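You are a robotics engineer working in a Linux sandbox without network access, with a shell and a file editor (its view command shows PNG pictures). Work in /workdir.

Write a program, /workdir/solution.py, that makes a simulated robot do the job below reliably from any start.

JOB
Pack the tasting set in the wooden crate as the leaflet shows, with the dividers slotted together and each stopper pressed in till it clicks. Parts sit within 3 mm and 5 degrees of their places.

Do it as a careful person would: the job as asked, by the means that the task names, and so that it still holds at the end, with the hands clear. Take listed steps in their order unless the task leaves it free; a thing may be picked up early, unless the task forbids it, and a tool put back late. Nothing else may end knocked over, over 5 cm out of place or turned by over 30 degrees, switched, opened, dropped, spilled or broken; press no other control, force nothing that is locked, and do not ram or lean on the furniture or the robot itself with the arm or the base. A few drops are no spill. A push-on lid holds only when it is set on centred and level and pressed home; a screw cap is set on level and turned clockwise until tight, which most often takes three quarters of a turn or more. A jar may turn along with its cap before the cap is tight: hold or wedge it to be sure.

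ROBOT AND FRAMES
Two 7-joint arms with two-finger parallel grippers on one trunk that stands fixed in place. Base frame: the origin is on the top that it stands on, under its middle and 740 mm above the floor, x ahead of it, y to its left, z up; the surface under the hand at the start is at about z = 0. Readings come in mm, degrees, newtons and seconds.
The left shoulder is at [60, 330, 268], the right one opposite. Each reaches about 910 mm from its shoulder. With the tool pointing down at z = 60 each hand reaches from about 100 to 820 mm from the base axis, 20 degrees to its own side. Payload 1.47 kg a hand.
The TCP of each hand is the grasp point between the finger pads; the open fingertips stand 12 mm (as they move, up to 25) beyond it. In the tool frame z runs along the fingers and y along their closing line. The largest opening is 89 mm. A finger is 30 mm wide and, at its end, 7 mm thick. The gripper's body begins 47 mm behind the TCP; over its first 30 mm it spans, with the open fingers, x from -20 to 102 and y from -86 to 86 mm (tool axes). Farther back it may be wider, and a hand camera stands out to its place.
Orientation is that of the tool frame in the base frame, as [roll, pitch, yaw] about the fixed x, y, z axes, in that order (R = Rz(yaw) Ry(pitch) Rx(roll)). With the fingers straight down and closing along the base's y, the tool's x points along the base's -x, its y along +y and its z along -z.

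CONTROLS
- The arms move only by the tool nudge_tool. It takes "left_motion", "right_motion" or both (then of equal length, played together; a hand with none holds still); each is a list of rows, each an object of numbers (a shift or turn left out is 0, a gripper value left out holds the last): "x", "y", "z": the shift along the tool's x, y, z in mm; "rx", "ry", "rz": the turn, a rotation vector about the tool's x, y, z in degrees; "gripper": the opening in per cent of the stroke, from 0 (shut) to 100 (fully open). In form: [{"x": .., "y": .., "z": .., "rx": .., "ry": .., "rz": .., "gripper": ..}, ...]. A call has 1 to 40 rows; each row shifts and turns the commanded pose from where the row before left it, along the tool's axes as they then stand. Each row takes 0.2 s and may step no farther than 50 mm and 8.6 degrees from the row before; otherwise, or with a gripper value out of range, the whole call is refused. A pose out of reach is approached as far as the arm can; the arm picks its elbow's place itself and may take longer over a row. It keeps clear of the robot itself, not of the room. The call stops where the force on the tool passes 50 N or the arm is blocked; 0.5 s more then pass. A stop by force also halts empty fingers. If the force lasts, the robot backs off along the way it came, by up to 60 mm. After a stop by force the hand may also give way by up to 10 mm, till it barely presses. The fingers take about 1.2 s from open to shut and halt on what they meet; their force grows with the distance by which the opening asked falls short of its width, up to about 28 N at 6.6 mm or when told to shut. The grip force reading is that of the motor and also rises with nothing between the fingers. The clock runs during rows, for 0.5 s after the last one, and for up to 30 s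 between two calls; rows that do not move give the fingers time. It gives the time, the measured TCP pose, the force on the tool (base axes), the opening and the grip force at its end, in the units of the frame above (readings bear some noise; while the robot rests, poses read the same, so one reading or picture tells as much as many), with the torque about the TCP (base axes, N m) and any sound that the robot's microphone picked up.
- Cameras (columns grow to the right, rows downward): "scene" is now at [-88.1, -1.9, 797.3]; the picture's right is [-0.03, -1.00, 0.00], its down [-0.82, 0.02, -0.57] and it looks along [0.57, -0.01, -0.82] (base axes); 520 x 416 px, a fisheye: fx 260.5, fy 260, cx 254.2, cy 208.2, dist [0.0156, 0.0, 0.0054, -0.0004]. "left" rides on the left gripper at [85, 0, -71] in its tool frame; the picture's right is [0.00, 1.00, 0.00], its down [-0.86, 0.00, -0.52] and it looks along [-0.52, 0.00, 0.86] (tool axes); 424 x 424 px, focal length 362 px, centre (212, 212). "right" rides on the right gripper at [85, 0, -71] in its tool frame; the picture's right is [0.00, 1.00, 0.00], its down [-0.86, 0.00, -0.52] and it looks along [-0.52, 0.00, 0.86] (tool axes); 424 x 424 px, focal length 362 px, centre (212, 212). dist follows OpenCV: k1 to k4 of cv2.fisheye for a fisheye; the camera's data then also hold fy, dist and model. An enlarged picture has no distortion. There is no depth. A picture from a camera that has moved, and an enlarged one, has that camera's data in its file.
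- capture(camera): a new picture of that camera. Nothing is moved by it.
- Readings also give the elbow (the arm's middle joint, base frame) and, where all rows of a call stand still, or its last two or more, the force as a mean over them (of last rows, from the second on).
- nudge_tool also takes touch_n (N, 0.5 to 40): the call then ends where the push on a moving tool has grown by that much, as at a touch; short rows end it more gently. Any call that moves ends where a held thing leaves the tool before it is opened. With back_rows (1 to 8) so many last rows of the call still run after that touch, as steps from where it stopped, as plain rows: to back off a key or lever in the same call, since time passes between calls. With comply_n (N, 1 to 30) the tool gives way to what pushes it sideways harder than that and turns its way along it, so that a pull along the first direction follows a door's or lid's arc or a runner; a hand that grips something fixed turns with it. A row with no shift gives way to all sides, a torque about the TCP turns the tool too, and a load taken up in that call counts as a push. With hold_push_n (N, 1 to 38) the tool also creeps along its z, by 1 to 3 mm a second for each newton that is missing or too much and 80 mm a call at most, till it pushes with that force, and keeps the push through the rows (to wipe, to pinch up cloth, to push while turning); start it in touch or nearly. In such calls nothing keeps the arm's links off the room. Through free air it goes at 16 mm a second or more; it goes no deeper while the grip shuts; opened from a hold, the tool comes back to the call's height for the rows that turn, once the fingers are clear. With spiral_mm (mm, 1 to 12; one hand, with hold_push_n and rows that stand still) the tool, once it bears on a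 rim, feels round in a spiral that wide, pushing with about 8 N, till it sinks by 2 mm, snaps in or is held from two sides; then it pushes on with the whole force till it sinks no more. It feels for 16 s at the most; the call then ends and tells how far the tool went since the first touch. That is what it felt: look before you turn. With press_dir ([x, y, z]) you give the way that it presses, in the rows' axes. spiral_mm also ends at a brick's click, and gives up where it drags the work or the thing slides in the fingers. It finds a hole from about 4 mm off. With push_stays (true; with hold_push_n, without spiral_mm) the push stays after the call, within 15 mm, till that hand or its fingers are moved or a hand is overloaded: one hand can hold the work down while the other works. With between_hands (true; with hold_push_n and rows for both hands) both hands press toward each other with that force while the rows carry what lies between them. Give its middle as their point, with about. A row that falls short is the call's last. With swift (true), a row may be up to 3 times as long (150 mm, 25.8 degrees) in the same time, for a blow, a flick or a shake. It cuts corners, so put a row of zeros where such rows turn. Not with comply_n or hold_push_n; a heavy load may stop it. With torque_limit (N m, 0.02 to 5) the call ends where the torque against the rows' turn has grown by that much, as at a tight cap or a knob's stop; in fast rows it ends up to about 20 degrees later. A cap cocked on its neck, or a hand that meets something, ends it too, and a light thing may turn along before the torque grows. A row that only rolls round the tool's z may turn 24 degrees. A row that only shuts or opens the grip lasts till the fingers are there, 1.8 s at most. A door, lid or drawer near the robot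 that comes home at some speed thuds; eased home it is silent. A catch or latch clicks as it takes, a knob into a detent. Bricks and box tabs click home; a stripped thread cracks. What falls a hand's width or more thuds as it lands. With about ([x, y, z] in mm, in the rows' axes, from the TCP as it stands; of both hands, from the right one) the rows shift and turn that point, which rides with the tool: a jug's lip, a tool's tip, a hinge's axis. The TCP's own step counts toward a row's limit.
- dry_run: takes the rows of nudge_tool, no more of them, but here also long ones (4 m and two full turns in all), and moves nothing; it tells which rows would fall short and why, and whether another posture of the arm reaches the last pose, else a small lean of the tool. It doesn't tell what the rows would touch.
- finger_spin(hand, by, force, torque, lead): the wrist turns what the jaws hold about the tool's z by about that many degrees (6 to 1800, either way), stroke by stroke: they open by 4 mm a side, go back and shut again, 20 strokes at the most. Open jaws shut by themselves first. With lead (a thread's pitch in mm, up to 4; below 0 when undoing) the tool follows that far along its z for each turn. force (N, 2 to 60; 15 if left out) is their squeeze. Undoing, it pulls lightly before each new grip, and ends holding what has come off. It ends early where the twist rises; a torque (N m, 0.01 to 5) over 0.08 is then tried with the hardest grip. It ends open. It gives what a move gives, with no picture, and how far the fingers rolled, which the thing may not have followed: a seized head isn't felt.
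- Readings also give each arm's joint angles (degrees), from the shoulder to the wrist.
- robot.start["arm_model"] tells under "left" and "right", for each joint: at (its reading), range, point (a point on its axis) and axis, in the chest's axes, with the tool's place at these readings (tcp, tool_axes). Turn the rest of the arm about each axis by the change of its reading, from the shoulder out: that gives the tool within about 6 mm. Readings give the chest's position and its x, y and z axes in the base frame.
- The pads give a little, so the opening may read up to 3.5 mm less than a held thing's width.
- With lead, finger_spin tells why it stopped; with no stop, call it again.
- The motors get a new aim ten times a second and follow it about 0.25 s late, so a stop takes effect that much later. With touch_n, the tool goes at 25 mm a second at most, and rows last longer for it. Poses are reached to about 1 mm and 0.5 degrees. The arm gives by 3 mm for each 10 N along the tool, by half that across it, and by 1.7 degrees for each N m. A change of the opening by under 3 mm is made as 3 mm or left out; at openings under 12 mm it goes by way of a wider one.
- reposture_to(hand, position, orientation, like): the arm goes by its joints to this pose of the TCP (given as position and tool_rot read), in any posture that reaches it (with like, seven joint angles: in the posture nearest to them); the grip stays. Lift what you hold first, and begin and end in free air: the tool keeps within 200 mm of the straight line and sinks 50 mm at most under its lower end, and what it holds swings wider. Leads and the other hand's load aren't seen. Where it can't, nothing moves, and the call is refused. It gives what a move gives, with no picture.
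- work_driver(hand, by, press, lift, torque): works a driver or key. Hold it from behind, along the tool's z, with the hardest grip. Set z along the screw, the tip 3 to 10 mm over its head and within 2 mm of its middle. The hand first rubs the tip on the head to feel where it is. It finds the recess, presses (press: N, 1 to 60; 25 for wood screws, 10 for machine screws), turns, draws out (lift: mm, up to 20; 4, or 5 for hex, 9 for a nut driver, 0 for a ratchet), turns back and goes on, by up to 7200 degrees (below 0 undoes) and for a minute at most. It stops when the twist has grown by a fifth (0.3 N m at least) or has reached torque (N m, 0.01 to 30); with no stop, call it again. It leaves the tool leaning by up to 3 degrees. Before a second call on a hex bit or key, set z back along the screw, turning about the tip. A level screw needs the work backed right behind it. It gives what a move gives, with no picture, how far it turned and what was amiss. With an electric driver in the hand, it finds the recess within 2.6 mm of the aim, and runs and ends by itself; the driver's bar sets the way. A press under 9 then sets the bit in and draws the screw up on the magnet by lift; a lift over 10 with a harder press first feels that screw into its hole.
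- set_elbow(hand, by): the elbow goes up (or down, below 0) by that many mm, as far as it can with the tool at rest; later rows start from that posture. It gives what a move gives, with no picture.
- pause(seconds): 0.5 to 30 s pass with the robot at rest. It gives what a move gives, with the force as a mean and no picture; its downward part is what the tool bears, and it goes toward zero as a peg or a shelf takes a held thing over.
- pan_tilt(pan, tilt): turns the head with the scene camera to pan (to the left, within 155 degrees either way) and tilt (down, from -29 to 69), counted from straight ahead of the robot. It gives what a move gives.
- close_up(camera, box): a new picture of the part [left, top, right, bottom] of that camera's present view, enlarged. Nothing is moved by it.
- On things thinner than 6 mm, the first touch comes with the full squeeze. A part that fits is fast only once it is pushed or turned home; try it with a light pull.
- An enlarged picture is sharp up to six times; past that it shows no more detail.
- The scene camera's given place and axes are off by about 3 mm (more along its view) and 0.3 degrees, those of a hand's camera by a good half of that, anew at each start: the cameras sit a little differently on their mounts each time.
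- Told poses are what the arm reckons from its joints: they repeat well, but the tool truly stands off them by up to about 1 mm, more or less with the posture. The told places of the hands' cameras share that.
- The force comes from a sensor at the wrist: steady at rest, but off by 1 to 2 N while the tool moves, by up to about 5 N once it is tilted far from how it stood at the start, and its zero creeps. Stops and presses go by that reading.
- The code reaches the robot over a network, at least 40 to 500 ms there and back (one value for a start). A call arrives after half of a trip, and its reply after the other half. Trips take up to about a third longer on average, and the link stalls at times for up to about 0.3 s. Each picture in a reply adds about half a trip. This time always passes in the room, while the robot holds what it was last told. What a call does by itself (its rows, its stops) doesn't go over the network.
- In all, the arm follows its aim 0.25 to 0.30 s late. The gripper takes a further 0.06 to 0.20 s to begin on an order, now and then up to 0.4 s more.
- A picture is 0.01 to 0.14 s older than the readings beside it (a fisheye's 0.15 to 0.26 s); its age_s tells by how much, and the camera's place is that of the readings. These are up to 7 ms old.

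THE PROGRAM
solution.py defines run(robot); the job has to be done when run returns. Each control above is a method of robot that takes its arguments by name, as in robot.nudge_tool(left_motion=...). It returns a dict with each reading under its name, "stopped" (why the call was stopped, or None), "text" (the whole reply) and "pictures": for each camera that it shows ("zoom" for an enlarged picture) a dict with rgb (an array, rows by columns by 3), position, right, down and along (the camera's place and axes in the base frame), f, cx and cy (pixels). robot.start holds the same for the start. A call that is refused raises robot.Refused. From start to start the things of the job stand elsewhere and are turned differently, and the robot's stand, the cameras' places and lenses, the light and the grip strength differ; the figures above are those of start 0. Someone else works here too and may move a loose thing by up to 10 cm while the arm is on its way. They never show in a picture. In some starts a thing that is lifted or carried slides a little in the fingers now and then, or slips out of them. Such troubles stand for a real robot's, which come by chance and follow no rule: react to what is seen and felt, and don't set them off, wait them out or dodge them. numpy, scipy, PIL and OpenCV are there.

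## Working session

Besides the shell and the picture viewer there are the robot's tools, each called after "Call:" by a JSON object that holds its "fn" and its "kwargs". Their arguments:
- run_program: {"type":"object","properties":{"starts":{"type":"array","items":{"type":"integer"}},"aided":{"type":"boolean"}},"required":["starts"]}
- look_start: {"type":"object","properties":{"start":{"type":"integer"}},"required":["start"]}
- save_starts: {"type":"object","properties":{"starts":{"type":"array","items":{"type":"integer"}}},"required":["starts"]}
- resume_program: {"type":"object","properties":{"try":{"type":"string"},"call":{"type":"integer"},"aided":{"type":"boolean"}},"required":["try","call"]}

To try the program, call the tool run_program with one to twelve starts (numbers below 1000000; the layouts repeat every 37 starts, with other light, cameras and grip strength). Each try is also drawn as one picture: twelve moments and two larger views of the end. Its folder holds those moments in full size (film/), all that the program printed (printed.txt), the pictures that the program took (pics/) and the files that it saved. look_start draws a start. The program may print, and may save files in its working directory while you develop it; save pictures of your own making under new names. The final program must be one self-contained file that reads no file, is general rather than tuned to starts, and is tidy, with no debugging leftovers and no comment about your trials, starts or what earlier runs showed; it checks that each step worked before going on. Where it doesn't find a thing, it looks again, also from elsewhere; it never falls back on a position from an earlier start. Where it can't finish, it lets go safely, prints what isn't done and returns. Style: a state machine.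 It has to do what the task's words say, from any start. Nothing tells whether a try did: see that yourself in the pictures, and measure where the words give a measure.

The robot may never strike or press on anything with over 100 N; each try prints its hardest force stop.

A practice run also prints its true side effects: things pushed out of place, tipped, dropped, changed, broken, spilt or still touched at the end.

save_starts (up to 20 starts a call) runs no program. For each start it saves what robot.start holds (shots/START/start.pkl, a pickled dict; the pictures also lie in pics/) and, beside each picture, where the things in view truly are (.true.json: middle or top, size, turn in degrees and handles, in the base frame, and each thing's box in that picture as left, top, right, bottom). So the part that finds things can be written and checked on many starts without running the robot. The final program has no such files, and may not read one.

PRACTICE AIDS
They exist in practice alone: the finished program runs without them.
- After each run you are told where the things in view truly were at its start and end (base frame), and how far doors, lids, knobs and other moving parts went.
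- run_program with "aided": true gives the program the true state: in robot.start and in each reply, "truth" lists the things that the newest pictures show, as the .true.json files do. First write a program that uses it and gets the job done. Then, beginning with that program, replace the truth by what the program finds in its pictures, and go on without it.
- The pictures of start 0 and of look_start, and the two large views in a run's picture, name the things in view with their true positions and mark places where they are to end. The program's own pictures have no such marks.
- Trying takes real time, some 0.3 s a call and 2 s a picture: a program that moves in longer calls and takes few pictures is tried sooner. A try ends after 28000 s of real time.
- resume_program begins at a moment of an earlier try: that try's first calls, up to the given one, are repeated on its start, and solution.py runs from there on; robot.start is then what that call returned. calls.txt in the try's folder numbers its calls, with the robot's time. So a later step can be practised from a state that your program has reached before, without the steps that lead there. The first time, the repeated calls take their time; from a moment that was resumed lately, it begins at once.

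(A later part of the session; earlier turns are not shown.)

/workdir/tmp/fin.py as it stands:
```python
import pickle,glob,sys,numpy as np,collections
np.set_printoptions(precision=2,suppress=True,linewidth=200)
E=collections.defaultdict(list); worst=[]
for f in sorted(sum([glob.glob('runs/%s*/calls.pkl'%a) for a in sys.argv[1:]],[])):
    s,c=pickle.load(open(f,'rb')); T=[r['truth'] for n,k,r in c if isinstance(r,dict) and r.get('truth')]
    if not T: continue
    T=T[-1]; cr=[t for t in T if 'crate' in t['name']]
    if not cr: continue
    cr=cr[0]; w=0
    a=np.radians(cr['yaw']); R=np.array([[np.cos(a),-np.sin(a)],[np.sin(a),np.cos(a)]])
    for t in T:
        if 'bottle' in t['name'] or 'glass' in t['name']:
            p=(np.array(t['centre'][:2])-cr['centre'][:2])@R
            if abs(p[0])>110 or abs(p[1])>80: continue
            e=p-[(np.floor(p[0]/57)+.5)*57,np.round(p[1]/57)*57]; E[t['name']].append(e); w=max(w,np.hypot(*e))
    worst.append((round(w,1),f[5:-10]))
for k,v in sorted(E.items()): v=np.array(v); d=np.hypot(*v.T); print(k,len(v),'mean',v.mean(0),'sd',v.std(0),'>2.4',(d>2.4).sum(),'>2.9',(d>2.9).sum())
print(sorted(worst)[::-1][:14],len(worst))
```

Call:
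{"fn": "run_program", "kwargs": {"starts": [245,254,255,256,257,258,259,260], "aided": true}}

```text
start 245: the program ran to its end; ended at 2013 s after 1113 calls; force stops 0; side effects: none; picture: runs/048_start245/film.png
truly, at the start (base frame, mm): wooden crate middle [365.0, 80.0, 35.0], turned -90.0 degrees; long divider middle [405.0, 348.0, 32.0], turned -90.0 degrees; long divider middle [445.0, 348.0, 32.0], turned -90.0 degrees; short divider middle [285.0, 340.0, 32.0], turned -90.0 degrees; short divider middle [325.0, 340.0, 32.0], turned -90.0 degrees; short divider middle [365.0, 340.0, 32.0], turned -90.0 degrees; blue bottle middle [331.0, -281.0, 57.0], turned -95.0 degrees; blue shot glass middle [270.0, -92.0, 39.0], turned 90.0 degrees; blue shot glass middle [357.0, -156.0, 39.0], turned 90.0 degrees; blue shot glass middle [425.0, -249.0, 39.0], turned -177.0 degrees; green bottle middle [567.0, -300.0, 22.0], turned -93.0 degrees; green shot glass middle [117.0, -168.0, 30.0], turned 26.0 degrees; green shot glass middle [357.0, -92.0, 39.0], turned 90.0 degrees; green shot glass middle [566.0, -196.0, 20.0], turned 110.0 degrees; orange bottle middle [215.0, -387.0, 22.0], turned 10.0 degrees; orange shot glass middle [432.0, -80.0, 39.0], turned 90.0 degrees
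truly, at the end (base frame, mm): wooden crate middle [365.0, 81.0, 35.0], turned -90.0 degrees; long divider middle [394.0, 81.0, 38.0], turned -90.0 degrees; long divider middle [337.0, 81.0, 38.0], turned -90.0 degrees; short divider middle [365.0, 137.0, 38.0], turned -180.0 degrees; short divider middle [365.0, 80.0, 38.0], turned -180.0 degrees; short divider middle [366.0, 24.0, 38.0], turned -180.0 degrees; blue bottle middle [421.0, 167.0, 63.0], turned -95.0 degrees; blue shot glass middle [423.0, 108.0, 45.0], turned 90.0 degrees; blue shot glass middle [422.0, 53.0, 45.0], turned 105.0 degrees; blue shot glass middle [423.0, -5.0, 45.0], turned -147.0 degrees; green bottle middle [364.0, 167.0, 63.0], turned 176.0 degrees; green shot glass middle [366.0, 51.0, 45.0], turned 40.0 degrees; green shot glass middle [366.0, 110.0, 45.0], turned 75.0 degrees; green shot glass middle [365.0, -4.0, 45.0], turned -101.0 degrees; orange bottle middle [309.0, 167.0, 63.0], turned 101.0 degrees; orange shot glass middle [309.0, 111.0, 45.0], turned 15.0 degrees
The tasting set is packed.
calls 1113 clock 2013.0 cpu 76

start 254: the program ran to its end; ended at 2382 s after 1418 calls; force stops 0; side effects: none; picture: runs/048_start254/film.png
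truly, at the start (base frame, mm): wooden crate middle [365.0, 30.0, 35.0], turned -90.0 degrees; long divider middle [405.0, 298.0, 32.0], turned -90.0 degrees; long divider middle [445.0, 298.0, 32.0], turned -90.0 degrees; short divider middle [285.0, 290.0, 32.0], turned -90.0 degrees; short divider middle [325.0, 290.0, 32.0], turned -90.0 degrees; short divider middle [365.0, 290.0, 32.0], turned -90.0 degrees; blue bottle middle [406.0, -449.0, 23.0], turned -11.0 degrees; blue shot glass middle [250.0, -149.0, 39.0], turned -14.0 degrees; blue shot glass middle [564.0, -305.0, 19.0], turned 88.0 degrees; blue shot glass middle [426.0, -284.0, 39.0], turned -154.0 degrees; green bottle middle [494.0, -428.0, 22.0], turned -1.0 degrees; green shot glass middle [151.0, -221.0, 19.0], turned -85.0 degrees; green shot glass middle [357.0, -142.0, 39.0], turned 90.0 degrees; green shot glass middle [444.0, -206.0, 39.0], turned 90.0 degrees; orange bottle middle [151.0, -385.0, 48.0], turned -138.0 degrees; orange shot glass middle [444.0, -142.0, 39.0], turned 90.0 degrees
truly, at the end (base frame, mm): wooden crate middle [367.0, 30.0, 35.0], turned -90.0 degrees; long divider middle [395.0, 30.0, 38.0], turned -90.0 degrees; long divider middle [338.0, 30.0, 38.0], turned -90.0 degrees; short divider middle [367.0, 86.0, 38.0], turned -180.0 degrees; short divider middle [367.0, 30.0, 38.0], turned -180.0 degrees; short divider middle [367.0, -27.0, 38.0], turned -180.0 degrees; blue bottle middle [423.0, 116.0, 63.0], turned -94.0 degrees; blue shot glass middle [423.0, 59.0, 45.0], turned -14.0 degrees; blue shot glass middle [425.0, -56.0, 45.0], turned -150.0 degrees; blue shot glass middle [423.0, 1.0, 45.0], turned -157.0 degrees; green bottle middle [367.0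, 116.0, 63.0], turned -49.0 degrees; green shot glass middle [367.0, -54.0, 45.0], turned -116.0 degrees; green shot glass middle [367.0, 59.0, 45.0], turned 44.0 degrees; green shot glass middle [367.0, 1.0, 45.0], turned 90.0 degrees; orange bottle middle [310.0, 115.0, 63.0], turned -138.0 degrees; orange shot glass middle [310.0, 58.0, 45.0], turned 90.0 degrees
Trouble in state take: the fingers didn't get hold of the green glass
The tasting set is packed.
calls 1418 clock 2382.2 cpu 115

start 255: the program ran to its end; ended at 1808 s after 1240 calls; force stops 0; side effects: none; picture: runs/048_start255/film.png
truly, at the start (base frame, mm): wooden crate middle [388.0, 86.0, 35.0], turned -96.0 degrees; long divider middle [405.0, 348.0, 32.0], turned -90.0 degrees; long divider middle [445.0, 348.0, 32.0], turned -90.0 degrees; short divider middle [285.0, 340.0, 32.0], turned -90.0 degrees; short divider middle [325.0, 340.0, 32.0], turned -90.0 degrees; short divider middle [365.0, 340.0, 32.0], turned -90.0 degrees; blue bottle middle [357.0, -284.0, 57.0], turned 90.0 degrees; blue shot glass middle [170.0, -124.0, 30.0], turned 170.0 degrees; blue shot glass middle [357.0, -156.0, 39.0], turned 90.0 degrees; blue shot glass middle [555.0, -340.0, 20.0], turned -106.0 degrees; green bottle middle [456.0, -222.0, 57.0], turned -90.0 degrees; green shot glass middle [259.0, -148.0, 39.0], turned 25.0 degrees; green shot glass middle [337.0, -88.0, 39.0], turned -151.0 degrees; green shot glass middle [444.0, -156.0, 39.0], turned 90.0 degrees; orange bottle middle [244.0, -313.0, 57.0], turned 148.0 degrees; orange shot glass middle [444.0, -92.0, 39.0], turned 90.0 degrees
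truly, at the end (base frame, mm): wooden crate middle [390.0, 87.0, 35.0], turned -96.0 degrees; long divider middle [419.0, 84.0, 38.0], turned -96.0 degrees; long divider middle [362.0, 90.0, 38.0], turned -96.0 degrees; short divider middle [396.0, 143.0, 38.0], turned 174.0 degrees; short divider middle [390.0, 86.0, 38.0], turned 174.0 degrees; short divider middle [385.0, 30.0, 38.0], turned 174.0 degrees; blue bottle middle [456.0, 166.0, 63.0], turned 90.0 degrees; blue shot glass middle [444.0, 52.0, 45.0], turned -85.0 degrees; blue shot glass middle [450.0, 108.0, 45.0], turned 90.0 degrees; blue shot glass middle [438.0, -4.0, 45.0], turned -17.0 degrees; green bottle middle [399.0, 171.0, 63.0], turned -90.0 degrees; green shot glass middle [381.0, 3.0, 45.0], turned 25.0 degrees; green shot glass middle [393.0, 115.0, 45.0], turned -104.0 degrees; green shot glass middle [388.0, 59.0, 45.0], turned 76.0 degrees; orange bottle middle [343.0, 177.0, 63.0], turned 151.0 degrees; orange shot glass middle [336.0, 121.0, 45.0], turned 81.0 degrees
Trouble in state take: stopped in row 5 (left hand): the held thing left the tool; the commanded pose is now the measured one
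Trouble in state carry: stopped in row 6 (right hand): the held thing left the tool; the commanded pose is now the measured one
Trouble in state centre: the fingers met something on their way to the green glass
The tasting set is packed.
calls 1240 clock 1807.8 cpu 89

start 256: the program ran to its end; ended at 1569 s after 1109 calls; force stops 0; side effects: none; picture: runs/048_start256/film.png
truly, at the start (base frame, mm): wooden crate middle [365.0, 30.0, 35.0], turned -90.0 degrees; long divider middle [405.0, 298.0, 32.0], turned -90.0 degrees; long divider middle [445.0, 298.0, 32.0], turned -90.0 degrees; short divider middle [285.0, 290.0, 32.0], turned -90.0 degrees; short divider middle [325.0, 290.0, 32.0], turned -90.0 degrees; short divider middle [365.0, 290.0, 32.0], turned -90.0 degrees; blue bottle middle [357.0, -334.0, 57.0], turned 90.0 degrees; blue shot glass middle [163.0, -161.0, 30.0], turned -84.0 degrees; blue shot glass middle [357.0, -206.0, 39.0], turned 90.0 degrees; blue shot glass middle [444.0, -270.0, 39.0], turned 90.0 degrees; green bottle middle [418.0, -431.0, 22.0], turned -6.0 degrees; green shot glass middle [270.0, -270.0, 39.0], turned 90.0 degrees; green shot glass middle [357.0, -142.0, 39.0], turned 90.0 degrees; green shot glass middle [496.0, -214.0, 39.0], turned 178.0 degrees; orange bottle middle [208.0, -340.0, 57.0], turned -103.0 degrees; orange shot glass middle [444.0, -142.0, 39.0], turned 90.0 degrees
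truly, at the end (base frame, mm): wooden crate middle [367.0, 30.0, 35.0], turned -90.0 degrees; long divider middle [396.0, 29.0, 38.0], turned -90.0 degrees; long divider middle [339.0, 29.0, 38.0], turned -90.0 degrees; short divider middle [368.0, 87.0, 38.0], turned 180.0 degrees; short divider middle [368.0, 30.0, 38.0], turned -180.0 degrees; short divider middle [368.0, -27.0, 38.0], turned -180.0 degrees; blue bottle middle [424.0, 116.0, 63.0], turned 90.0 degrees; blue shot glass middle [424.0, 2.0, 45.0], turned 22.0 degrees; blue shot glass middle [423.0, 59.0, 45.0], turned 89.0 degrees; blue shot glass middle [424.0, -56.0, 45.0], turned 75.0 degrees; green bottle middle [368.0, 115.0, 63.0], turned -176.0 degrees; green shot glass middle [367.0, -55.0, 45.0], turned 135.0 degrees; green shot glass middle [368.0, 59.0, 45.0], turned 90.0 degrees; green shot glass middle [368.0, 2.0, 45.0], turned -121.0 degrees; orange bottle middle [311.0, 116.0, 63.0], turned -103.0 degrees; orange shot glass middle [311.0, 58.0, 45.0], turned 45.0 degrees
The tasting set is packed.
calls 1109 clock 1568.6 cpu 71

start 257: the program ran to its end; ended at 2183 s after 1249 calls; force stops 0; side effects: none; picture: runs/048_start257/film.png
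truly, at the start (base frame, mm): wooden crate middle [365.0, 30.0, 35.0], turned -90.0 degrees; long divider middle [405.0, 298.0, 32.0], turned -90.0 degrees; long divider middle [445.0, 298.0, 32.0], turned -90.0 degrees; short divider middle [285.0, 290.0, 32.0], turned -90.0 degrees; short divider middle [325.0, 290.0, 32.0], turned -90.0 degrees; short divider middle [365.0, 290.0, 32.0], turned -90.0 degrees; blue bottle middle [365.0, -349.0, 57.0], turned 153.0 degrees; blue shot glass middle [270.0, -142.0, 39.0], turned 90.0 degrees; blue shot glass middle [357.0, -206.0, 39.0], turned 90.0 degrees; blue shot glass middle [558.0, -225.0, 19.0], turned 92.0 degrees; green bottle middle [483.0, -436.0, 22.0], turned 179.0 degrees; green shot glass middle [260.0, -217.0, 39.0], turned -33.0 degrees; green shot glass middle [357.0, -142.0, 39.0], turned 90.0 degrees; green shot glass middle [437.0, -240.0, 39.0], turned 75.0 degrees; orange bottle middle [180.0, -362.0, 51.0], turned 166.0 degrees; orange shot glass middle [444.0, -142.0, 39.0], turned 90.0 degrees
truly, at the end (base frame, mm): wooden crate middle [367.0, 31.0, 35.0], turned -90.0 degrees; long divider middle [396.0, 30.0, 38.0], turned -90.0 degrees; long divider middle [339.0, 30.0, 38.0], turned -90.0 degrees; short divider middle [367.0, 87.0, 38.0], turned 180.0 degrees; short divider middle [367.0, 30.0, 38.0], turned -180.0 degrees; short divider middle [368.0, -27.0, 38.0], turned 180.0 degrees; blue bottle middle [425.0, 117.0, 63.0], turned 153.0 degrees; blue shot glass middle [424.0, 60.0, 45.0], turned 89.0 degrees; blue shot glass middle [425.0, 1.0, 45.0], turned 149.0 degrees; blue shot glass middle [425.0, -55.0, 45.0], turned -119.0 degrees; green bottle middle [369.0,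 116.0, 63.0], turned -139.0 degrees; green shot glass middle [367.0, 1.0, 45.0], turned 102.0 degrees; green shot glass middle [368.0, 59.0, 45.0], turned 76.0 degrees; green shot glass middle [367.0, -55.0, 45.0], turned 104.0 degrees; orange bottle middle [312.0, 115.0, 63.0], turned 152.0 degrees; orange shot glass middle [311.0, 58.0, 45.0], turned -165.0 degrees
Trouble in state seat_stopper: the stopper doesn't go in
Trouble in state take: the stopper isn't seen where it was
The tasting set is packed.
calls 1249 clock 2182.6 cpu 85

start 258: the program ran to its end; ended at 1789 s after 1168 calls; force stops 0; side effects: none; picture: runs/048_start258/film.png
truly, at the start (base frame, mm): wooden crate middle [365.0, 130.0, 35.0], turned -90.0 degrees; long divider middle [405.0, 398.0, 32.0], turned -90.0 degrees; long divider middle [445.0, 398.0, 32.0], turned -90.0 degrees; short divider middle [285.0, 390.0, 32.0], turned -90.0 degrees; short divider middle [325.0, 390.0, 32.0], turned -90.0 degrees; short divider middle [365.0, 390.0, 32.0], turned -90.0 degrees; blue bottle middle [377.0, -348.0, 26.0], turned -86.0 degrees; blue shot glass middle [155.0, -77.0, 19.0], turned 94.0 degrees; blue shot glass middle [357.0, -106.0, 39.0], turned 90.0 degrees; blue shot glass middle [444.0, -170.0, 39.0], turned 90.0 degrees; green bottle middle [492.0, -240.0, 57.0], turned -19.0 degrees; green shot glass middle [268.0, -45.0, 39.0], turned -168.0 degrees; green shot glass middle [357.0, -42.0, 39.0], turned 90.0 degrees; green shot glass middle [444.0, -106.0, 39.0], turned 90.0 degrees; orange bottle middle [270.0, -234.0, 57.0], turned 90.0 degrees; orange shot glass middle [444.0, -42.0, 39.0], turned 90.0 degrees
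truly, at the end (base frame, mm): wooden crate middle [366.0, 131.0, 35.0], turned -90.0 degrees; long divider middle [394.0, 130.0, 38.0], turned -90.0 degrees; long divider middle [337.0, 130.0, 38.0], turned -90.0 degrees; short divider middle [367.0, 187.0, 38.0], turned 180.0 degrees; short divider middle [366.0, 130.0, 38.0], turned 180.0 degrees; short divider middle [365.0, 74.0, 38.0], turned 180.0 degrees; blue bottle middle [423.0, 217.0, 63.0], turned -100.0 degrees; blue shot glass middle [424.0, 44.0, 45.0], turned -71.0 degrees; blue shot glass middle [422.0, 160.0, 45.0], turned 90.0 degrees; blue shot glass middle [423.0, 103.0, 45.0], turned 90.0 degrees; green bottle middle [366.0, 217.0, 63.0], turned -19.0 degrees; green shot glass middle [365.0, 102.0, 45.0], turned -169.0 degrees; green shot glass middle [367.0, 159.0, 45.0], turned 120.0 degrees; green shot glass middle [366.0, 44.0, 45.0], turned 135.0 degrees; orange bottle middle [308.0, 217.0, 63.0], turned 90.0 degrees; orange shot glass middle [309.0, 159.0, 45.0], turned 75.0 degrees
The tasting set is packed.
calls 1168 clock 1788.7 cpu 97

start 259: the program ran to its end; ended at 1838 s after 1074 calls; force stops 0; side effects: none; picture: runs/048_start259/film.png
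truly, at the start (base frame, mm): wooden crate middle [315.0, 130.0, 35.0], turned -90.0 degrees; long divider middle [355.0, 398.0, 32.0], turned -90.0 degrees; long divider middle [395.0, 398.0, 32.0], turned -90.0 degrees; short divider middle [235.0, 390.0, 32.0], turned -90.0 degrees; short divider middle [275.0, 390.0, 32.0], turned -90.0 degrees; short divider middle [315.0, 390.0, 32.0], turned -90.0 degrees; blue bottle middle [309.0, -264.0, 57.0], turned 121.0 degrees; blue shot glass middle [180.0, -100.0, 39.0], turned -58.0 degrees; blue shot glass middle [272.0, -108.0, 39.0], turned -18.0 degrees; blue shot glass middle [363.0, -172.0, 39.0], turned -92.0 degrees; green bottle middle [383.0, -264.0, 57.0], turned -151.0 degrees; green shot glass middle [77.0, -59.0, 30.0], turned 83.0 degrees; green shot glass middle [314.0, -35.0, 39.0], turned 107.0 degrees; green shot glass middle [394.0, -106.0, 39.0], turned 90.0 degrees; orange bottle middle [232.0, -249.0, 57.0], turned -92.0 degrees; orange shot glass middle [394.0, -42.0, 39.0], turned 90.0 degrees
truly, at the end (base frame, mm): wooden crate middle [315.0, 131.0, 35.0], turned -90.0 degrees; long divider middle [343.0, 132.0, 38.0], turned -90.0 degrees; long divider middle [286.0, 131.0, 38.0], turned -90.0 degrees; short divider middle [314.0, 189.0, 38.0], turned -179.0 degrees; short divider middle [314.0, 132.0, 38.0], turned -179.0 degrees; short divider middle [315.0, 75.0, 38.0], turned -179.0 degrees; blue bottle middle [372.0, 217.0, 63.0], turned 129.0 degrees; blue shot glass middle [372.0, 102.0, 45.0], turned -101.0 degrees; blue shot glass middle [371.0, 159.0, 45.0], turned -18.0 degrees; blue shot glass middle [372.0, 45.0, 45.0], turned -46.0 degrees; green bottle middle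 [316.0, 217.0, 63.0], turned -122.0 degrees; green shot glass middle [315.0, 45.0, 45.0], turned 86.0 degrees; green shot glass middle [315.0, 160.0, 45.0], turned 107.0 degrees; green shot glass middle [316.0, 102.0, 45.0], turned 135.0 degrees; orange bottle middle [259.0, 217.0, 63.0], turned -91.0 degrees; orange shot glass middle [257.0, 159.0, 45.0], turned 84.0 degrees
Trouble in state take: stopped in row 5 (right hand): the held thing left the tool; the commanded pose is now the measured one
The tasting set is packed.
calls 1074 clock 1838.3 cpu 91

start 260: the program ran to its end; ended at 2172 s after 1146 calls; force stops 0; side effects: none; picture: runs/048_start260/film.png
truly, at the start (base frame, mm): wooden crate middle [365.0, 30.0, 35.0], turned -90.0 degrees; long divider middle [405.0, 298.0, 32.0], turned -90.0 degrees; long divider middle [445.0, 298.0, 32.0], turned -90.0 degrees; short divider middle [285.0, 290.0, 32.0], turned -90.0 degrees; short divider middle [325.0, 290.0, 32.0], turned -90.0 degrees; short divider middle [365.0, 290.0, 32.0], turned -90.0 degrees; blue bottle middle [383.0, -352.0, 57.0], turned 43.0 degrees; blue shot glass middle [149.0, -160.0, 30.0], turned -1.0 degrees; blue shot glass middle [559.0, -239.0, 20.0], turned -92.0 degrees; blue shot glass middle [444.0, -270.0, 39.0], turned 90.0 degrees; green bottle middle [472.0, -354.0, 57.0], turned -92.0 degrees; green shot glass middle [207.0, -241.0, 39.0], turned -169.0 degrees; green shot glass middle [357.0, -142.0, 39.0], turned 90.0 degrees; green shot glass middle [444.0, -206.0, 39.0], turned 90.0 degrees; orange bottle middle [274.0, -311.0, 57.0], turned -42.0 degrees; orange shot glass middle [444.0, -142.0, 39.0], turned 90.0 degrees
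truly, at the end (base frame, mm): wooden crate middle [366.0, 31.0, 35.0], turned -90.0 degrees; long divider middle [395.0, 30.0, 38.0], turned -90.0 degrees; long divider middle [338.0, 30.0, 38.0], turned -90.0 degrees; short divider middle [366.0, 88.0, 38.0], turned -180.0 degrees; short divider middle [366.0, 31.0, 38.0], turned -180.0 degrees; short divider middle [366.0, -27.0, 38.0], turned 180.0 degrees; blue bottle middle [423.0, 115.0, 63.0], turned 43.0 degrees; blue shot glass middle [424.0, 60.0, 45.0], turned 30.0 degrees; blue shot glass middle [422.0, -53.0, 45.0], turned 36.0 degrees; blue shot glass middle [422.0, 1.0, 45.0], turned 76.0 degrees; green bottle middle [367.0, 118.0, 63.0], turned -92.0 degrees; green shot glass middle [366.0, -55.0, 45.0], turned -64.0 degrees; green shot glass middle [366.0, 59.0, 45.0], turned 90.0 degrees; green shot glass middle [366.0, 3.0, 45.0], turned 76.0 degrees; orange bottle middle [309.0, 117.0, 63.0], turned -42.0 degrees; orange shot glass middle [308.0, 59.0, 45.0], turned 104.0 degrees
The tasting set is packed.
calls 1146 clock 2171.6 cpu 86
```

```bash
cd /workdir; python3 tmp/fin.py 048; grep -c "STATE centre" runs/048*/log.txt; for f in runs/048*/log.txt; do echo == $f; grep -A12 "FORCED" $f | grep "FORCED\|gap\|TROUBLE\|STATE drag\|q0.*err" | cut -c1-190; done
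```

```text
blue bottle 8 mean [-0.18 -0.08] sd [0.66 0.62] >2.4 0 >2.9 0
blue shot glass 24 mean [0.27 0.05] sd [0.81 0.77] >2.4 0 >2.9 0
green bottle 8 mean [-0.19  0.52] sd [0.75 0.86] >2.4 0 >2.9 0
green shot glass 24 mean [0.1  0.28] sd [0.77 0.54] >2.4 0 >2.9 0
orange bottle 8 mean [0.05 0.61] sd [0.75 0.85] >2.4 1 >2.9 0
orange shot glass 8 mean [0.35 0.09] sd [0.78 0.79] >2.4 0 >2.9 0
[(np.float64(2.5), '048_start257'), (np.float64(1.8), '048_start260'), (np.float64(1.8), '048_start258'), (np.float64(1.8), '048_start245'), (np.float64(1.5), '048_start254'), (np.float64(1.4), '048_start255'), (np.float64(1.1), '048_start259'), (np.float64(1.1), '048_start256')] 8
runs/048_start245/log.txt:2
runs/048_start254/log.txt:5
runs/048_start255/log.txt:5
runs/048_start256/log.txt:3
runs/048_start257/log.txt:2
runs/048_start258/log.txt:4
runs/048_start259/log.txt:2
runs/048_start260/log.txt:8
== runs/048_start245/log.txt
903/1614 FORCED END GRIP (array([ 9. ,  0. , 11.5]), array([ 565.6, -285.8,   18.6]))
916/1642   fit track green glass [ 566.1 -197.4   18.6] ax [1.0, 0.0, 0.06] moved [ 0.6 -1.6  0. ] 2deg q0.55 err [ 0.1 -1.4 -1.4] tilt 86
919/1650   gap 60.5
919/1650 STATE drag cpu 59
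      green glass [ 566.2 -285.    19.2] ax [1.0, 0.01, 0.06] q0.59 err [ 0.2  0.  -0.8] tilt 86
947/1705   fit track green glass [ 565.7 -284.8   19.2] ax [1.0, 0.01, 0.06] moved [-0.6  0.1  0. ] 0deg q0.62 err [-0.3  0.2 -0.8] tilt 86
950/1713   gap 41.2
== runs/048_start254/log.txt
1039/1688 FORCED END GRIP (array([ 9. ,  0. , 11.5]), array([ 151.6, -171.6,   17.9]))
1053/1718   fit track green glass [ 150.4 -223.    17.9] ax [-0.99, 0.09, 0.06] moved [-1.2 -1.5  0. ] 0deg q0.71 err [-0.6 -2.  -1.1] tilt 87
1059/1729   gap 60.4
1059/1729 STATE drag cpu 75
      green glass [ 150.6 -168.1   18.9] ax [-1.0, 0.07, 0.07] q0.58 err [ 0.6 -0.1 -1.1] tilt 86
1192/2006 FORCED END GRIP (array([ 9. ,  0. , 11.5]), array([ 564.4, -395.8,   19.7]))
1205/2033   fit track blue glass [ 564.5 -305.5   19.7] ax [1.0, -0.04, 0.05] moved [0.1 0.3 0. ] 0deg q0.59 err [ 0.5 -0.5  0.7] tilt 87
1209/2042   gap 60.0
1209/2042 STATE drag cpu 98
      blue glass [ 564.5 -396.5   18.8] ax [1.0, -0.05, 0.04] q0.60 err [-0.5 -0.5 -0.2] tilt 87
1236/2091   fit track blue glass [ 564.1 -396.5   18.8] ax [1.0, -0.05, 0.04] moved [-0.4  0.   0. ] 0deg q0.61 err [-0.9 -0.5 -0.2] tilt 87
1239/2098   gap 41.6
== runs/048_start255/log.txt
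1126/1640 FORCED END GRIP (array([-9. ,  0. , 11.5]), array([ 555.6, -251.4,   18.9]))
1132/1647   fit track blue glass [ 555.4 -341.    18.9] ax [0.81, -0.58, 0.06] moved [-0.2  0.4  0. ] 0deg q0.59 err [ 0.4 -1.  -1.1] tilt 86
1137/1656   gap 60.2
1137/1656 STATE drag cpu 81
      blue glass [ 556.7 -251.    18.6] ax [0.81, -0.57, 0.08] q0.58 err [-0.3  0.  -1.4] tilt 86
1165/1702   fit track blue glass [ 556.  -250.9   18.6] ax [0.82, -0.57, 0.08] moved [-0.6  0.1  0. ] 0deg q0.65 err [-1.   0.1 -1.4] tilt 86
1169/1710   gap 41.3
== runs/048_start256/log.txt
== runs/048_start257/log.txt
1134/1968 FORCED END GRIP (array([ 0. ,  0. , 11.5]), array([ 557.4, -276.6,   20.1]))
1140/1979   fit track blue glass [ 557.8 -225.8   20.1] ax [1.0, 0.04, 0.05] moved [0.4 0.9 0. ] 0deg q0.62 err [-0.2 -0.8  1.1] tilt 87
1144/1988   gap 60.1
1144/1988 STATE drag cpu 76
      blue glass [ 557.7 -276.9   20. ] ax [1.0, 0.04, 0.05] q0.59 err [-0.3  0.1  1. ] tilt 87
1170/2038   fit track blue glass [ 557.2 -276.7   20. ] ax [1.0, 0.04, 0.05] moved [-0.5  0.1  0. ] 0deg q0.59 err [-0.8  0.3  1. ] tilt 87
1173/2047   gap 41.6
== runs/048_start258/log.txt
936/1411 FORCED END GRIP (array([ 0. ,  0. , 11.5]), array([ 156.2, -127.8,   18.9]))
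942/1419   fit track blue glass [155.8 -77.6  18.9] ax [-1.0, -0.02, 0.07] moved [-0.3  0.2  0. ] 0deg q0.60 err [ 0.8 -0.6 -0.1] tilt 87
945/1426   gap 60.1
945/1426 STATE drag cpu 65
      blue glass [ 156.2 -127.6   19. ] ax [-1.0, -0.02, 0.07] q0.59 err [0.2 0.4 0. ] tilt 87
== runs/048_start259/log.txt
== runs/048_start260/log.txt
947/1783 FORCED END GRIP (array([-9. ,  0. , 11.5]), array([ 584.7, -280.5,   20. ]))
952/1791   fit track blue glass [ 558.8 -237.    20. ] ax [1.0, -0.04, 0.04] moved [-0.9  0.2  0. ] 1deg q0.62 err [-0.2  2.   0. ] tilt 86
956/1801   gap 60.4
956/1801 STATE drag cpu 68
      blue glass [ 584.8 -281.    18.7] ax [1.0, -0.03, 0.05] q0.63 err [-0.2  1.  -1.3] tilt 86
985/1864   fit track blue glass [ 584.8 -280.8   18.7] ax [1.0, -0.03, 0.05] moved [0.  0.2 0. ] 0deg q0.62 err [-0.2  1.2 -1.3] tilt 86
987/1872   gap 41.2
```

```bash
cd /workdir && grep -n -B22 -A14 "TROUBLE centre" runs/048_start255/log.txt | cut -c1-200; echo; grep -n -B50 -A30 "TROUBLE seat_stopper" runs/048_start257/log.txt | cut -c1-200
```

```text
310-847/1244 STATE take cpu 55
311-853/1250   fit track green glass [ 259.3 -147.5   39. ] ax [0.0, 0.0, 1.0] moved [-0.9  1.   0. ] 0deg q0.63 err [0.3 0.5 0. ] tilt 0
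312-856/1257   gap 43.5
313-860/1261 STATE carry cpu 55
314-868/1268   crate sight_crate [391.5  85.5] -95.8 q0.67 [array([390.,  87.])]
315-868/1268 STATE seat_solid cpu 56
316-870/1273   lower 12.1 xy [0.7 0.4] F [-1.0, 0.0, 0.4]
317-874/1277 STATE carry cpu 56
318-880/1281   crate sight_crate [391.6  85.4] -95.8 q0.67 [array([390.,  87.])]
319-880/1281 STATE seat_solid cpu 56
320-881/1285   lower 12.1 xy [-0.4  0.6] F [-1.1, 0.5, 0.6]
321-883/1287 STATE carry cpu 56
322-889/1291   crate sight_crate [391.6  85.5] -95.7 q0.67 [array([390.,  87.])]
323-889/1291 STATE seat_solid cpu 57
324-890/1295   lower 11.8 xy [-0.7  0.4] F [-1.0, 0.6, 0.6]
325-895/1299   crate sight_crate [391.7  85.4] -95.7 q0.67 [array([390.,  87.])]
326-895/1299   offset green glass [-1.8 -1.3] q0.57 err [0.1 0.3 0. ] tilt 0
327-895/1299 STATE choose cpu 57
328-895/1299 STATE centre cpu 57
329-895/1299   plan green glass [382.2   1.5  45. ] ax [0.0, 0.0, 1.0] right b0 w44 c0/6/6 lean 0/0 way [0. 0. 1.] to green glass [382.2   1.5  45. ] ax [0.0, 0.0, 1.0]
330-901/1303   crate sight_crate [392.   85.8] -95.8 q0.67 [array([390.,  87.])]
331-901/1303   offset green glass [-1.7 -1.4] q0.57 err [0.1 0.2 0. ] tilt 0
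332:904/1309 TROUBLE centre the fingers met something on their way to the green glass
333-904/1309 STATE recover cpu 58
334-908/1314 STATE survey cpu 58
335-913/1324   REPOSTURE right
336-915/1324   crate find_crate [391.5  85.1] -95.9 q0.63 [array([390.,  87.])]
337-915/1324   mat [355.8  78.5] q0.36
338-948/1375   crate survey [391.2  86. ] -95.8 q0.62 [array([390.,  87.])]
339-948/1375 STATE take_stock cpu 63
340-948/1375   identify 8 views; unseen [] 
341-      orange glass [432.2  -9.8  45. ] ax [0.0, 0.0, 1.0] q0.40 err [ 0.2 -1.8  0. ] tilt 0
342-964/1403   identify 11 views; unseen [] 
343-      orange glass [432.5  -8.1  45. ] ax [0.0, 0.0, 1.0] q0.41 err [ 0.5 -0.1  0. ] tilt 0
344-964/1403 STATE choose cpu 65
345-964/1403 STATE centre cpu 65
346-964/1403   plan green glass [382.7   0.9  45. ] ax [0.0, 0.0, 1.0] None

162-500/935   crate sight_crate [368.1  27.9] -90.1 q0.69 [array([367.,  30.])]
163-500/935   offset blue bottle [-0.6 -1.1] q0.67 err [-1.1 -0.3 -0.5] tilt 0
164-501/939   gap 0.0
165-504/946   lower 2.1 xy [0.7 0.8] F [0.5, -0.2, -0.1]
166-505/947   shift [ 0.1 -0.1 -2.5] [423.8 116.8 148.1] F [-0.2 -0.7  2.8]
167-506/949   shift [-0.1 -0.3 -2.5] [424.2 116.9 148.1] F [-1.  -1.2  7.1]
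168-507/950   shift [-0.4 -0.5 -2.5] [424.1 116.6 147.9] F [-0.6 -0.7  9.1]
169-508/951   shift [-0.3 -0.3 -2.5] [424.4 117.2 147.9] F [-1.4 -2.  13.9]
170-509/952   shift [-0.5 -0.7 -2.5] [424.3 117.2 147.8] F [-1.4 -2.  15.9]
171-510/954   shift [-0.5 -0.7 -2.5] [424.2 117.1 147.6] F [-0.5 -1.1 18. ]
172-511/955    ['heard: snap']
173-511/955   shift [-0.2 -0.4 -2.5] [424.1 116.7 146.5] F [-1.  -1.1 20.9]
174-512/958   shift [0.2 0.4 2.5] [424.1 116.2 147.6] F [ 0.4  0.1 -0.7]
175-517/963   crate sight_crate [368.2  28.1] -90.1 q0.69 [array([367.,  30.])]
176-517/963   offset blue bottle [-0.9 -0.2] q0.65 err [-1.1 -0.9 -0.5] tilt 0
177-517/963 STATE choose cpu 36
178-517/963   plan stopper [227.   89.1  28.5] ax [0.15, -0.9, 0.42] right b30 w24 c7/13/8 lean 35/30 way [0. 0. 1.] to stopper [367.9 115.6 120. ] ax [0.0, 0.0, 1.0]
179-517/963 STATE take cpu 38
180-525/976   fit track stopper [226.6  89.3  28.5] ax [0.14, -0.9, 0.42] moved [-0.4  0.2  0. ] 1deg q0.66 
181-529/986   gap 23.5
182-533/989 STATE carry cpu 38
183-540/998   crate sight_crate [368.5  28.4] -90.1 q0.71 [array([367.,  30.])]
184-540/998   UNSEEN green bottle 1 views q0.35
185-540/998 STATE seat_stopper cpu 39
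186-546/1012   lower 8.9 xy [-0.3  0.1] F [1.0, 0.4, -0.1]
187-549/1016 STATE carry cpu 39
188-556/1020   crate sight_crate [368.3  28.1] -90.1 q0.71 [array([367.,  30.])]
189-556/1020   UNSEEN green bottle 1 views q0.36
190-556/1020 STATE seat_stopper cpu 39
191-559/1030   lower 9.0 xy [0.7 0.4] F [0.6, 0.7, -0.2]
192-561/1033 STATE carry cpu 39
193-568/1037   crate sight_crate [368.5  28.3] -90.0 q0.71 [array([367.,  30.])]
194-568/1037   UNSEEN green bottle 1 views q0.35
195-568/1037 STATE seat_stopper cpu 40
196-571/1046   lower 8.3 xy [-0.3  0.6] F [0.8, 0.2, -0.1]
197-573/1050 STATE carry cpu 40
198-580/1053   crate sight_crate [368.2  28.2] -90.1 q0.71 [array([367.,  30.])]
199-580/1053   UNSEEN green bottle 1 views q0.36
200-580/1053 STATE seat_stopper cpu 40
201-584/1064   lower 8.9 xy [0.5 0.5] F [0.8, 0.7, -0.1]
202-588/1070 STATE carry cpu 40
203-595/1073   crate sight_crate [368.3  28.1] -90.1 q0.71 [array([367.,  30.])]
204-595/1073   UNSEEN green bottle 1 views q0.34
205-595/1073 STATE seat_stopper cpu 41
206-599/1084   lower 8.2 xy [ 0.3 -0.9] F [0.7, 0.1, -0.1]
207-601/1088 STATE carry cpu 41
208-608/1092   crate sight_crate [368.4  28.1] -90.1 q0.71 [array([367.,  30.])]
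209-608/1092   UNSEEN green bottle 1 views q0.35
210-608/1092 STATE seat_stopper cpu 41
211-612/1103   lower 8.8 xy [-0.4 -0.1] F [0.9, 0.4, -0.5]
212:614/1106 TROUBLE seat_stopper the stopper doesn't go in
213-614/1106 STATE recover cpu 41
214-620/1119 STATE set_down cpu 42
215-623/1126   lower -0.3 xy [-0.4 -0.4] F [0.6, 0.3, -0.1]
216-627/1132 STATE choose cpu 42
217-627/1132   plan stopper [ 560. -355.   12.] ax [0.0, 0.0, 1.0] right b0 w24 c0/3/3 lean 0/0 way [0. 0. 1.] to stopper [368.3 115.8 120. ] ax [0.0, 0.0, 1.0]
218-627/1132 STATE take cpu 42
219-633/1138   fit track stopper [ 558.9 -364.6   12. ] ax [0.0, 0.0, 1.0] moved [-1.1 -9.6  0. ] 0deg q0.34 
220-634/1138   fit track stopper [ 554.3 -356.    12. ] ax [0.0, 0.0, 1.0] moved [-5.7 -1.   0. ] 0deg q0.44 
221-634/1138 TROUBLE take the stopper isn't seen where it was
222-634/1138 STATE recover cpu 42
223-635/1141 STATE survey cpu 42
224-642/1160   REPOSTURE right
225-644/1160   crate find_crate [368.   28.7] -90.1 q0.67 [array([367.,  30.])]
226-644/1160   mat [355.6  28.4] q0.37
227-649/1177   drift right [-19.  -2.  11.   0.   9.   0. -12.] [-48. -49.   1. 137.  -4.  87.  43.]
228-679/1226   crate survey [368.1  28.5] -90.0 q0.68 [array([367.,  30.])]
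229-679/1226 STATE take_stock cpu 47
230-679/1226   fit take_stock stopper [365.1 113.6 110. ] ax [0.0, 0.0, 1.0] moved [-3.9 -0.9  0. ] 0deg q0.15 
231-679/1226   fit take_stock stopper [309.  113.8 110. ] ax [0.0, 0.0, 1.0] moved [-2.6  0.2  0. ] 0deg q0.27 
232-679/1226   identify 8 views; unseen [] 
233-      stopper [ 558.9 -363.1   11. ] ax [0.03, 0.91, 0.4] q0.67 
234-695/1262   identify 11 views; unseen [] 
235-      stopper [ 559.9 -362.2   11.3] ax [-0.01, 0.9, 0.43] q0.48 
236-695/1262 STATE choose cpu 50
237-695/1262   plan stopper [227.2 -65.6  19.9] ax [0.04, -0.9, 0.43] right b60 w24 c3/5/17 lean 4/60 way [0. 0. 1.] to stopper [369.  114.5 120. ] ax [0.0, 0.0, 1.0]
238-695/1262 STATE take cpu 52
239-702/1272   fit track stopper [226.6 -64.8  19.9] ax [0.05, -0.9, 0.43] moved [-0.6  0.9  0. ] 1deg q0.54 
240-707/1284   gap 23.5
241-712/1288 STATE carry cpu 52
242-720/1298   offset green bottle [-1.4 -5.6] q0.36 err [-5.5  1.4 -0.5] tilt 0
```

```bash
cd /workdir && grep -n "TROUBLE carry" runs/048_start255/log.txt; sed -n 255,310p runs/048_start255/log.txt | cut -c1-200; echo ...; sed -n 346,400p runs/048_start255/log.txt | cut -c1-200
```

```text
273:728/1079 TROUBLE carry stopped in row 6 (right hand): the held thing left the tool; the commanded pose is now the measured one
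683/1025   offset orange bottle [-0.2  0.4] q0.58 err [ 0.1  0.2 -0.5] tilt 0
683/1025 STATE choose cpu 44
683/1025   plan green glass [337.8 -88.8  39. ] ax [0.0, 0.0, 1.0] right b0 w44 c0/1/4 lean 0/0 way [0. 0. 1.] to green glass [393.5 114.4  46. ] ax [0.0, 0.0, 1.0]
683/1025 STATE take cpu 44
689/1032   fit track green glass [338.  -88.2  39. ] ax [0.0, 0.0, 1.0] moved [0.2 0.6 0. ] 0deg q0.61 err [ 1.  -0.2  0. ] tilt 0
693/1040   gap 43.5
696/1042 STATE carry cpu 44
703/1048   crate sight_crate [391.5  85.5] -95.8 q0.68 [array([390.,  87.])]
703/1048 STATE seat_solid cpu 45
706/1055   lower -0.2 xy [-0.5  0.3] F [-0.5, 0.4, 0.6]
713/1061   crate sight_crate [391.9  85.6] -95.8 q0.68 [array([390.,  87.])]
713/1061   offset green glass [-0.2 -0.1] q0.57 err [ 0.3 -0.4  0. ] tilt 0
713/1061 STATE choose cpu 45
713/1061   plan orange glass [444.6 -92.3  39. ] ax [0.0, 0.0, 1.0] right b0 w44 c0/0/8 lean 0/0 way [0. 0. 1.] to orange glass [336.7 120.3  46. ] ax [0.0, 0.0, 1.0]
713/1061 STATE take cpu 45
719/1066   fit track orange glass [444.8 -91.9  39. ] ax [0.0, 0.0, 1.0] moved [0.3 0.3 0. ] 0deg q0.61 err [0.8 0.1 0. ] tilt 0
723/1074   gap 41.6
726/1077 STATE carry cpu 45
728/1079 TROUBLE carry stopped in row 6 (right hand): the held thing left the tool; the commanded pose is now the measured one
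728/1079 STATE recover cpu 45
729/1080 STATE survey cpu 45
735/1092   REPOSTURE right
737/1092   crate find_crate [391.3  85. ] -96.0 q0.60 [array([390.,  87.])]
737/1092   mat [356.   78.5] q0.35
764/1136   drift right [-30.  -4.  18.   0.  16.   0. -18.] [ 49. -44.   2. 136.  -6.  82.  51.]
769/1142   drift right [ 26.  -3. -16.  -0. -16.   1.  16.] [-21. -49.  -1. 141.   4.  76. -22.]
770/1142   crate survey [391.4  86. ] -95.8 q0.61 [array([390.,  87.])]
770/1142 STATE take_stock cpu 51
770/1142   identify 8 views; unseen [] 
      orange glass [467.2 -20.4  29.2] ax [-0.96, -0.17, -0.24] q0.34 err [ 50.2  -5.4 -61.8] tilt 2
785/1171   identify 11 views; unseen [('glass', 'orange')]
785/1171 STATE choose cpu 53
785/1171   plan blue glass [ 358.  -156.4   39. ] ax [0.0, 0.0, 1.0] right b0 w44 c0/4/8 lean 0/0 way [0. 0. 1.] to blue glass [450.9 108.6  46. ] ax [0.0, 0.0, 1.0]
785/1171 STATE take cpu 53
790/1176   fit track blue glass [ 357.1 -155.8   39. ] ax [0.0, 0.0, 1.0] moved [-0.9  0.6  0. ] 0deg q0.57 err [0.1 0.2 0. ] tilt 0
793/1182   gap 41.9
796/1185 STATE carry cpu 53
804/1192   crate sight_crate [391.8  85.6] -95.9 q0.67 [array([390.,  87.])]
804/1192 STATE seat_solid cpu 53
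807/1199   lower -0.2 xy [ 0.3 -1.3] F [-0.7, 0.1, 0.2]
813/1205   crate sight_crate [391.5  85.4] -95.9 q0.67 [array([390.,  87.])]
813/1205   offset blue glass [0.4 0.5] q0.57 err [0.5 0.5 0. ] tilt 0
813/1205 STATE choose cpu 54
813/1205   plan green glass [ 445.4 -156.6   39. ] ax [0.0, 0.0, 1.0] right b0 w44 c0/1/4 lean 0/0 way [0. 0. 1.] to green glass [387.6  58.1  46. ] ax [0.0, 0.0, 1.0]
813/1205 STATE take cpu 54
820/1212   fit track green glass [ 444.  -155.5   39. ] ax [0.0, 0.0, 1.0] moved [-1.4  1.   0. ] 0deg q0.61 err [0.  0.5 0. ] tilt 0
825/1220   gap 41.9
830/1225 STATE carry cpu 54
838/1232   crate sight_crate [391.9  85.7] -95.9 q0.67 [array([390.,  87.])]
838/1232 STATE seat_solid cpu 55
842/1240   lower -0.2 xy [0.4 0.9] F [-1.0, 0.2, 0.4]
847/1244   crate sight_crate [391.6  85.3] -96.0 q0.67 [array([390.,  87.])]
847/1244   offset green glass [-0.6  0.4] q0.56 err [ 0.3 -0.   0. ] tilt 0
847/1244 STATE choose cpu 55
847/1244   plan green glass [ 260.2 -148.5   39. ] ax [0.0, 0.0, 1.0] right b0 w44 c0/3/1 lean 0/0 way [0. 0. 1.] to green glass [381.9   1.7  46. ] ax [0.0, 0.0, 1.0]
847/1244 STATE take cpu 55
...
964/1403   plan green glass [382.7   0.9  45. ] ax [0.0, 0.0, 1.0] None
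964/1403 STATE choose cpu 66
964/1403 STATE centre cpu 66
964/1403   plan green glass [382.7   0.9  45. ] ax [0.0, 0.0, 1.0] None
964/1403 STATE choose cpu 67
964/1403 STATE centre cpu 67
964/1403   plan green glass [382.7   0.9  45. ] ax [0.0, 0.0, 1.0] None
964/1403 STATE choose cpu 68
964/1403   plan orange glass [432.5  -8.1  45. ] ax [0.0, 0.0, 1.0] right b0 w44 c0/9/9 lean 0/0 way [0. 0. 1.] to orange glass [337.4 120.1  46. ] ax [0.0, 0.0, 1.0]
964/1403 STATE take cpu 68
970/1414   fit track orange glass [432.3  -8.8  45. ] ax [0.0, 0.0, 1.0] moved [-0.2 -0.7  0. ] 0deg q0.44 err [ 0.3 -0.8  0. ] tilt 0
973/1420   gap 43.5
977/1424 STATE carry cpu 68
983/1429   crate sight_crate [392.   85.7] -95.7 q0.66 [array([390.,  87.])]
983/1429   crate sight_crate [390.9  86. ] -95.9 q0.58 [array([390.,  87.])]
983/1429 STATE seat_solid cpu 69
986/1435   lower 0.2 xy [0.3 0.3] F [0.0, 0.5, -0.6]
991/1440   crate sight_crate [392.1  85.6] -95.7 q0.66 [array([390.,  87.])]
991/1440   offset orange glass [-0.4 -0.3] q0.49 err [ 0.7 -0.6  0. ] tilt 0
991/1440 STATE choose cpu 69
991/1440   plan blue glass [ 171. -124.   30.] ax [0.0, 0.0, 1.0] left b0 w44 c0/2/10 lean 0/0 way [0. 0. 1.] to blue glass [444.4  51.5  46. ] ax [0.0, 0.0, 1.0]
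991/1440 STATE take cpu 71
997/1459   REPOSTURE right
1005/1473   fit track blue glass [ 169.2 -124.    30. ] ax [0.0, 0.0, 1.0] moved [-1.8 -0.1  0. ] 0deg q0.66 err [-0.8 -0.   0. ] tilt 0
1010/1482   gap 41.9
1015/1487 STATE carry cpu 71
1022/1494   crate sight_crate [392.1  85.7] -95.7 q0.65 [array([390.,  87.])]
1022/1494 STATE seat_solid cpu 72
1026/1502   lower 0.0 xy [-0.1 -0.4] F [0.2, -0.2, 1.3]
1032/1508   crate sight_crate [392.   85.6] -95.8 q0.65 [array([390.,  87.])]
1032/1508   offset blue glass [0.6 0.4] q0.68 err [ 0.2 -0.9  0. ] tilt 0
1032/1508 STATE choose cpu 72
1032/1508   plan orange glass [ 358.2 -221.1   39. ] ax [0.0, 0.0, 1.0] right b0 w44 c0/1/9 lean 0/0 way [0. 0. 1.] to orange glass [330.5  63.8  46. ] ax [0.0, 0.0, 1.0]
1032/1508 STATE take cpu 72
1039/1526   REPOSTURE left
1045/1534   fit track orange glass [ 358.1 -219.9   39. ] ax [0.0, 0.0, 1.0] moved [-0.1  1.2  0. ] 0deg q0.62 err [  22.1 -340.9   -6. ] tilt 0
1048/1541   gap 42.9
1051/1544 STATE carry cpu 73
1058/1551   crate sight_crate [392.   85.6] -95.8 q0.66 [array([390.,  87.])]
1058/1551   crate sight_crate [391.2  86.5] -95.7 q0.57 [array([390.,  87.])]
1058/1551 STATE seat_solid cpu 73
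1063/1560   lower -0.1 xy [0.  0.3] F [-0.4, 0.4, -0.1]
1069/1566   crate sight_crate [391.8  85.3] -95.8 q0.67 [array([390.,  87.])]
1069/1566   offset orange glass [-0.7  0.4] q0.46 err [ -3.9 -56.    0. ] tilt 0
1069/1566 STATE choose cpu 74
1069/1566   plan orange glass [  98.3 -186.4   30. ] ax [0.0, 0.0, 1.0] right b-30 w44 c1/8/7 lean 30/30 way [0. 0. 1.] to orange glass [ 260. -130.   40.] ax [0.0, 0.0, 1.0]
1069/1566 STATE take cpu 78
1076/1578   fit track orange glass [  97.9 -185.5   30. ] ax [0.0, 0.0, 1.0] moved [-0.4  0.9  0. ] 0deg q0.50 err [-238.1 -306.5  -15. ] tilt 0
1079/1584   gap 41.9
1083/1588 STATE carry cpu 78
1090/1594 STATE set_down cpu 78
1094/1602   lower 0.3 xy [0.5 0.2] F [-0.7, 0.2, -0.2]
1097/1606 STATE choose cpu 78
1097/1606   plan orange glass [ 260. -130.   39.] ax [0.0, 0.0, 1.0] right b0 w44 c0/5/9 lean 0/0 way [0. 0. 1.] to orange glass [325.8   7.6  46. ] ax [0.0, 0.0, 1.0]
1097/1606 STATE take cpu 79
```

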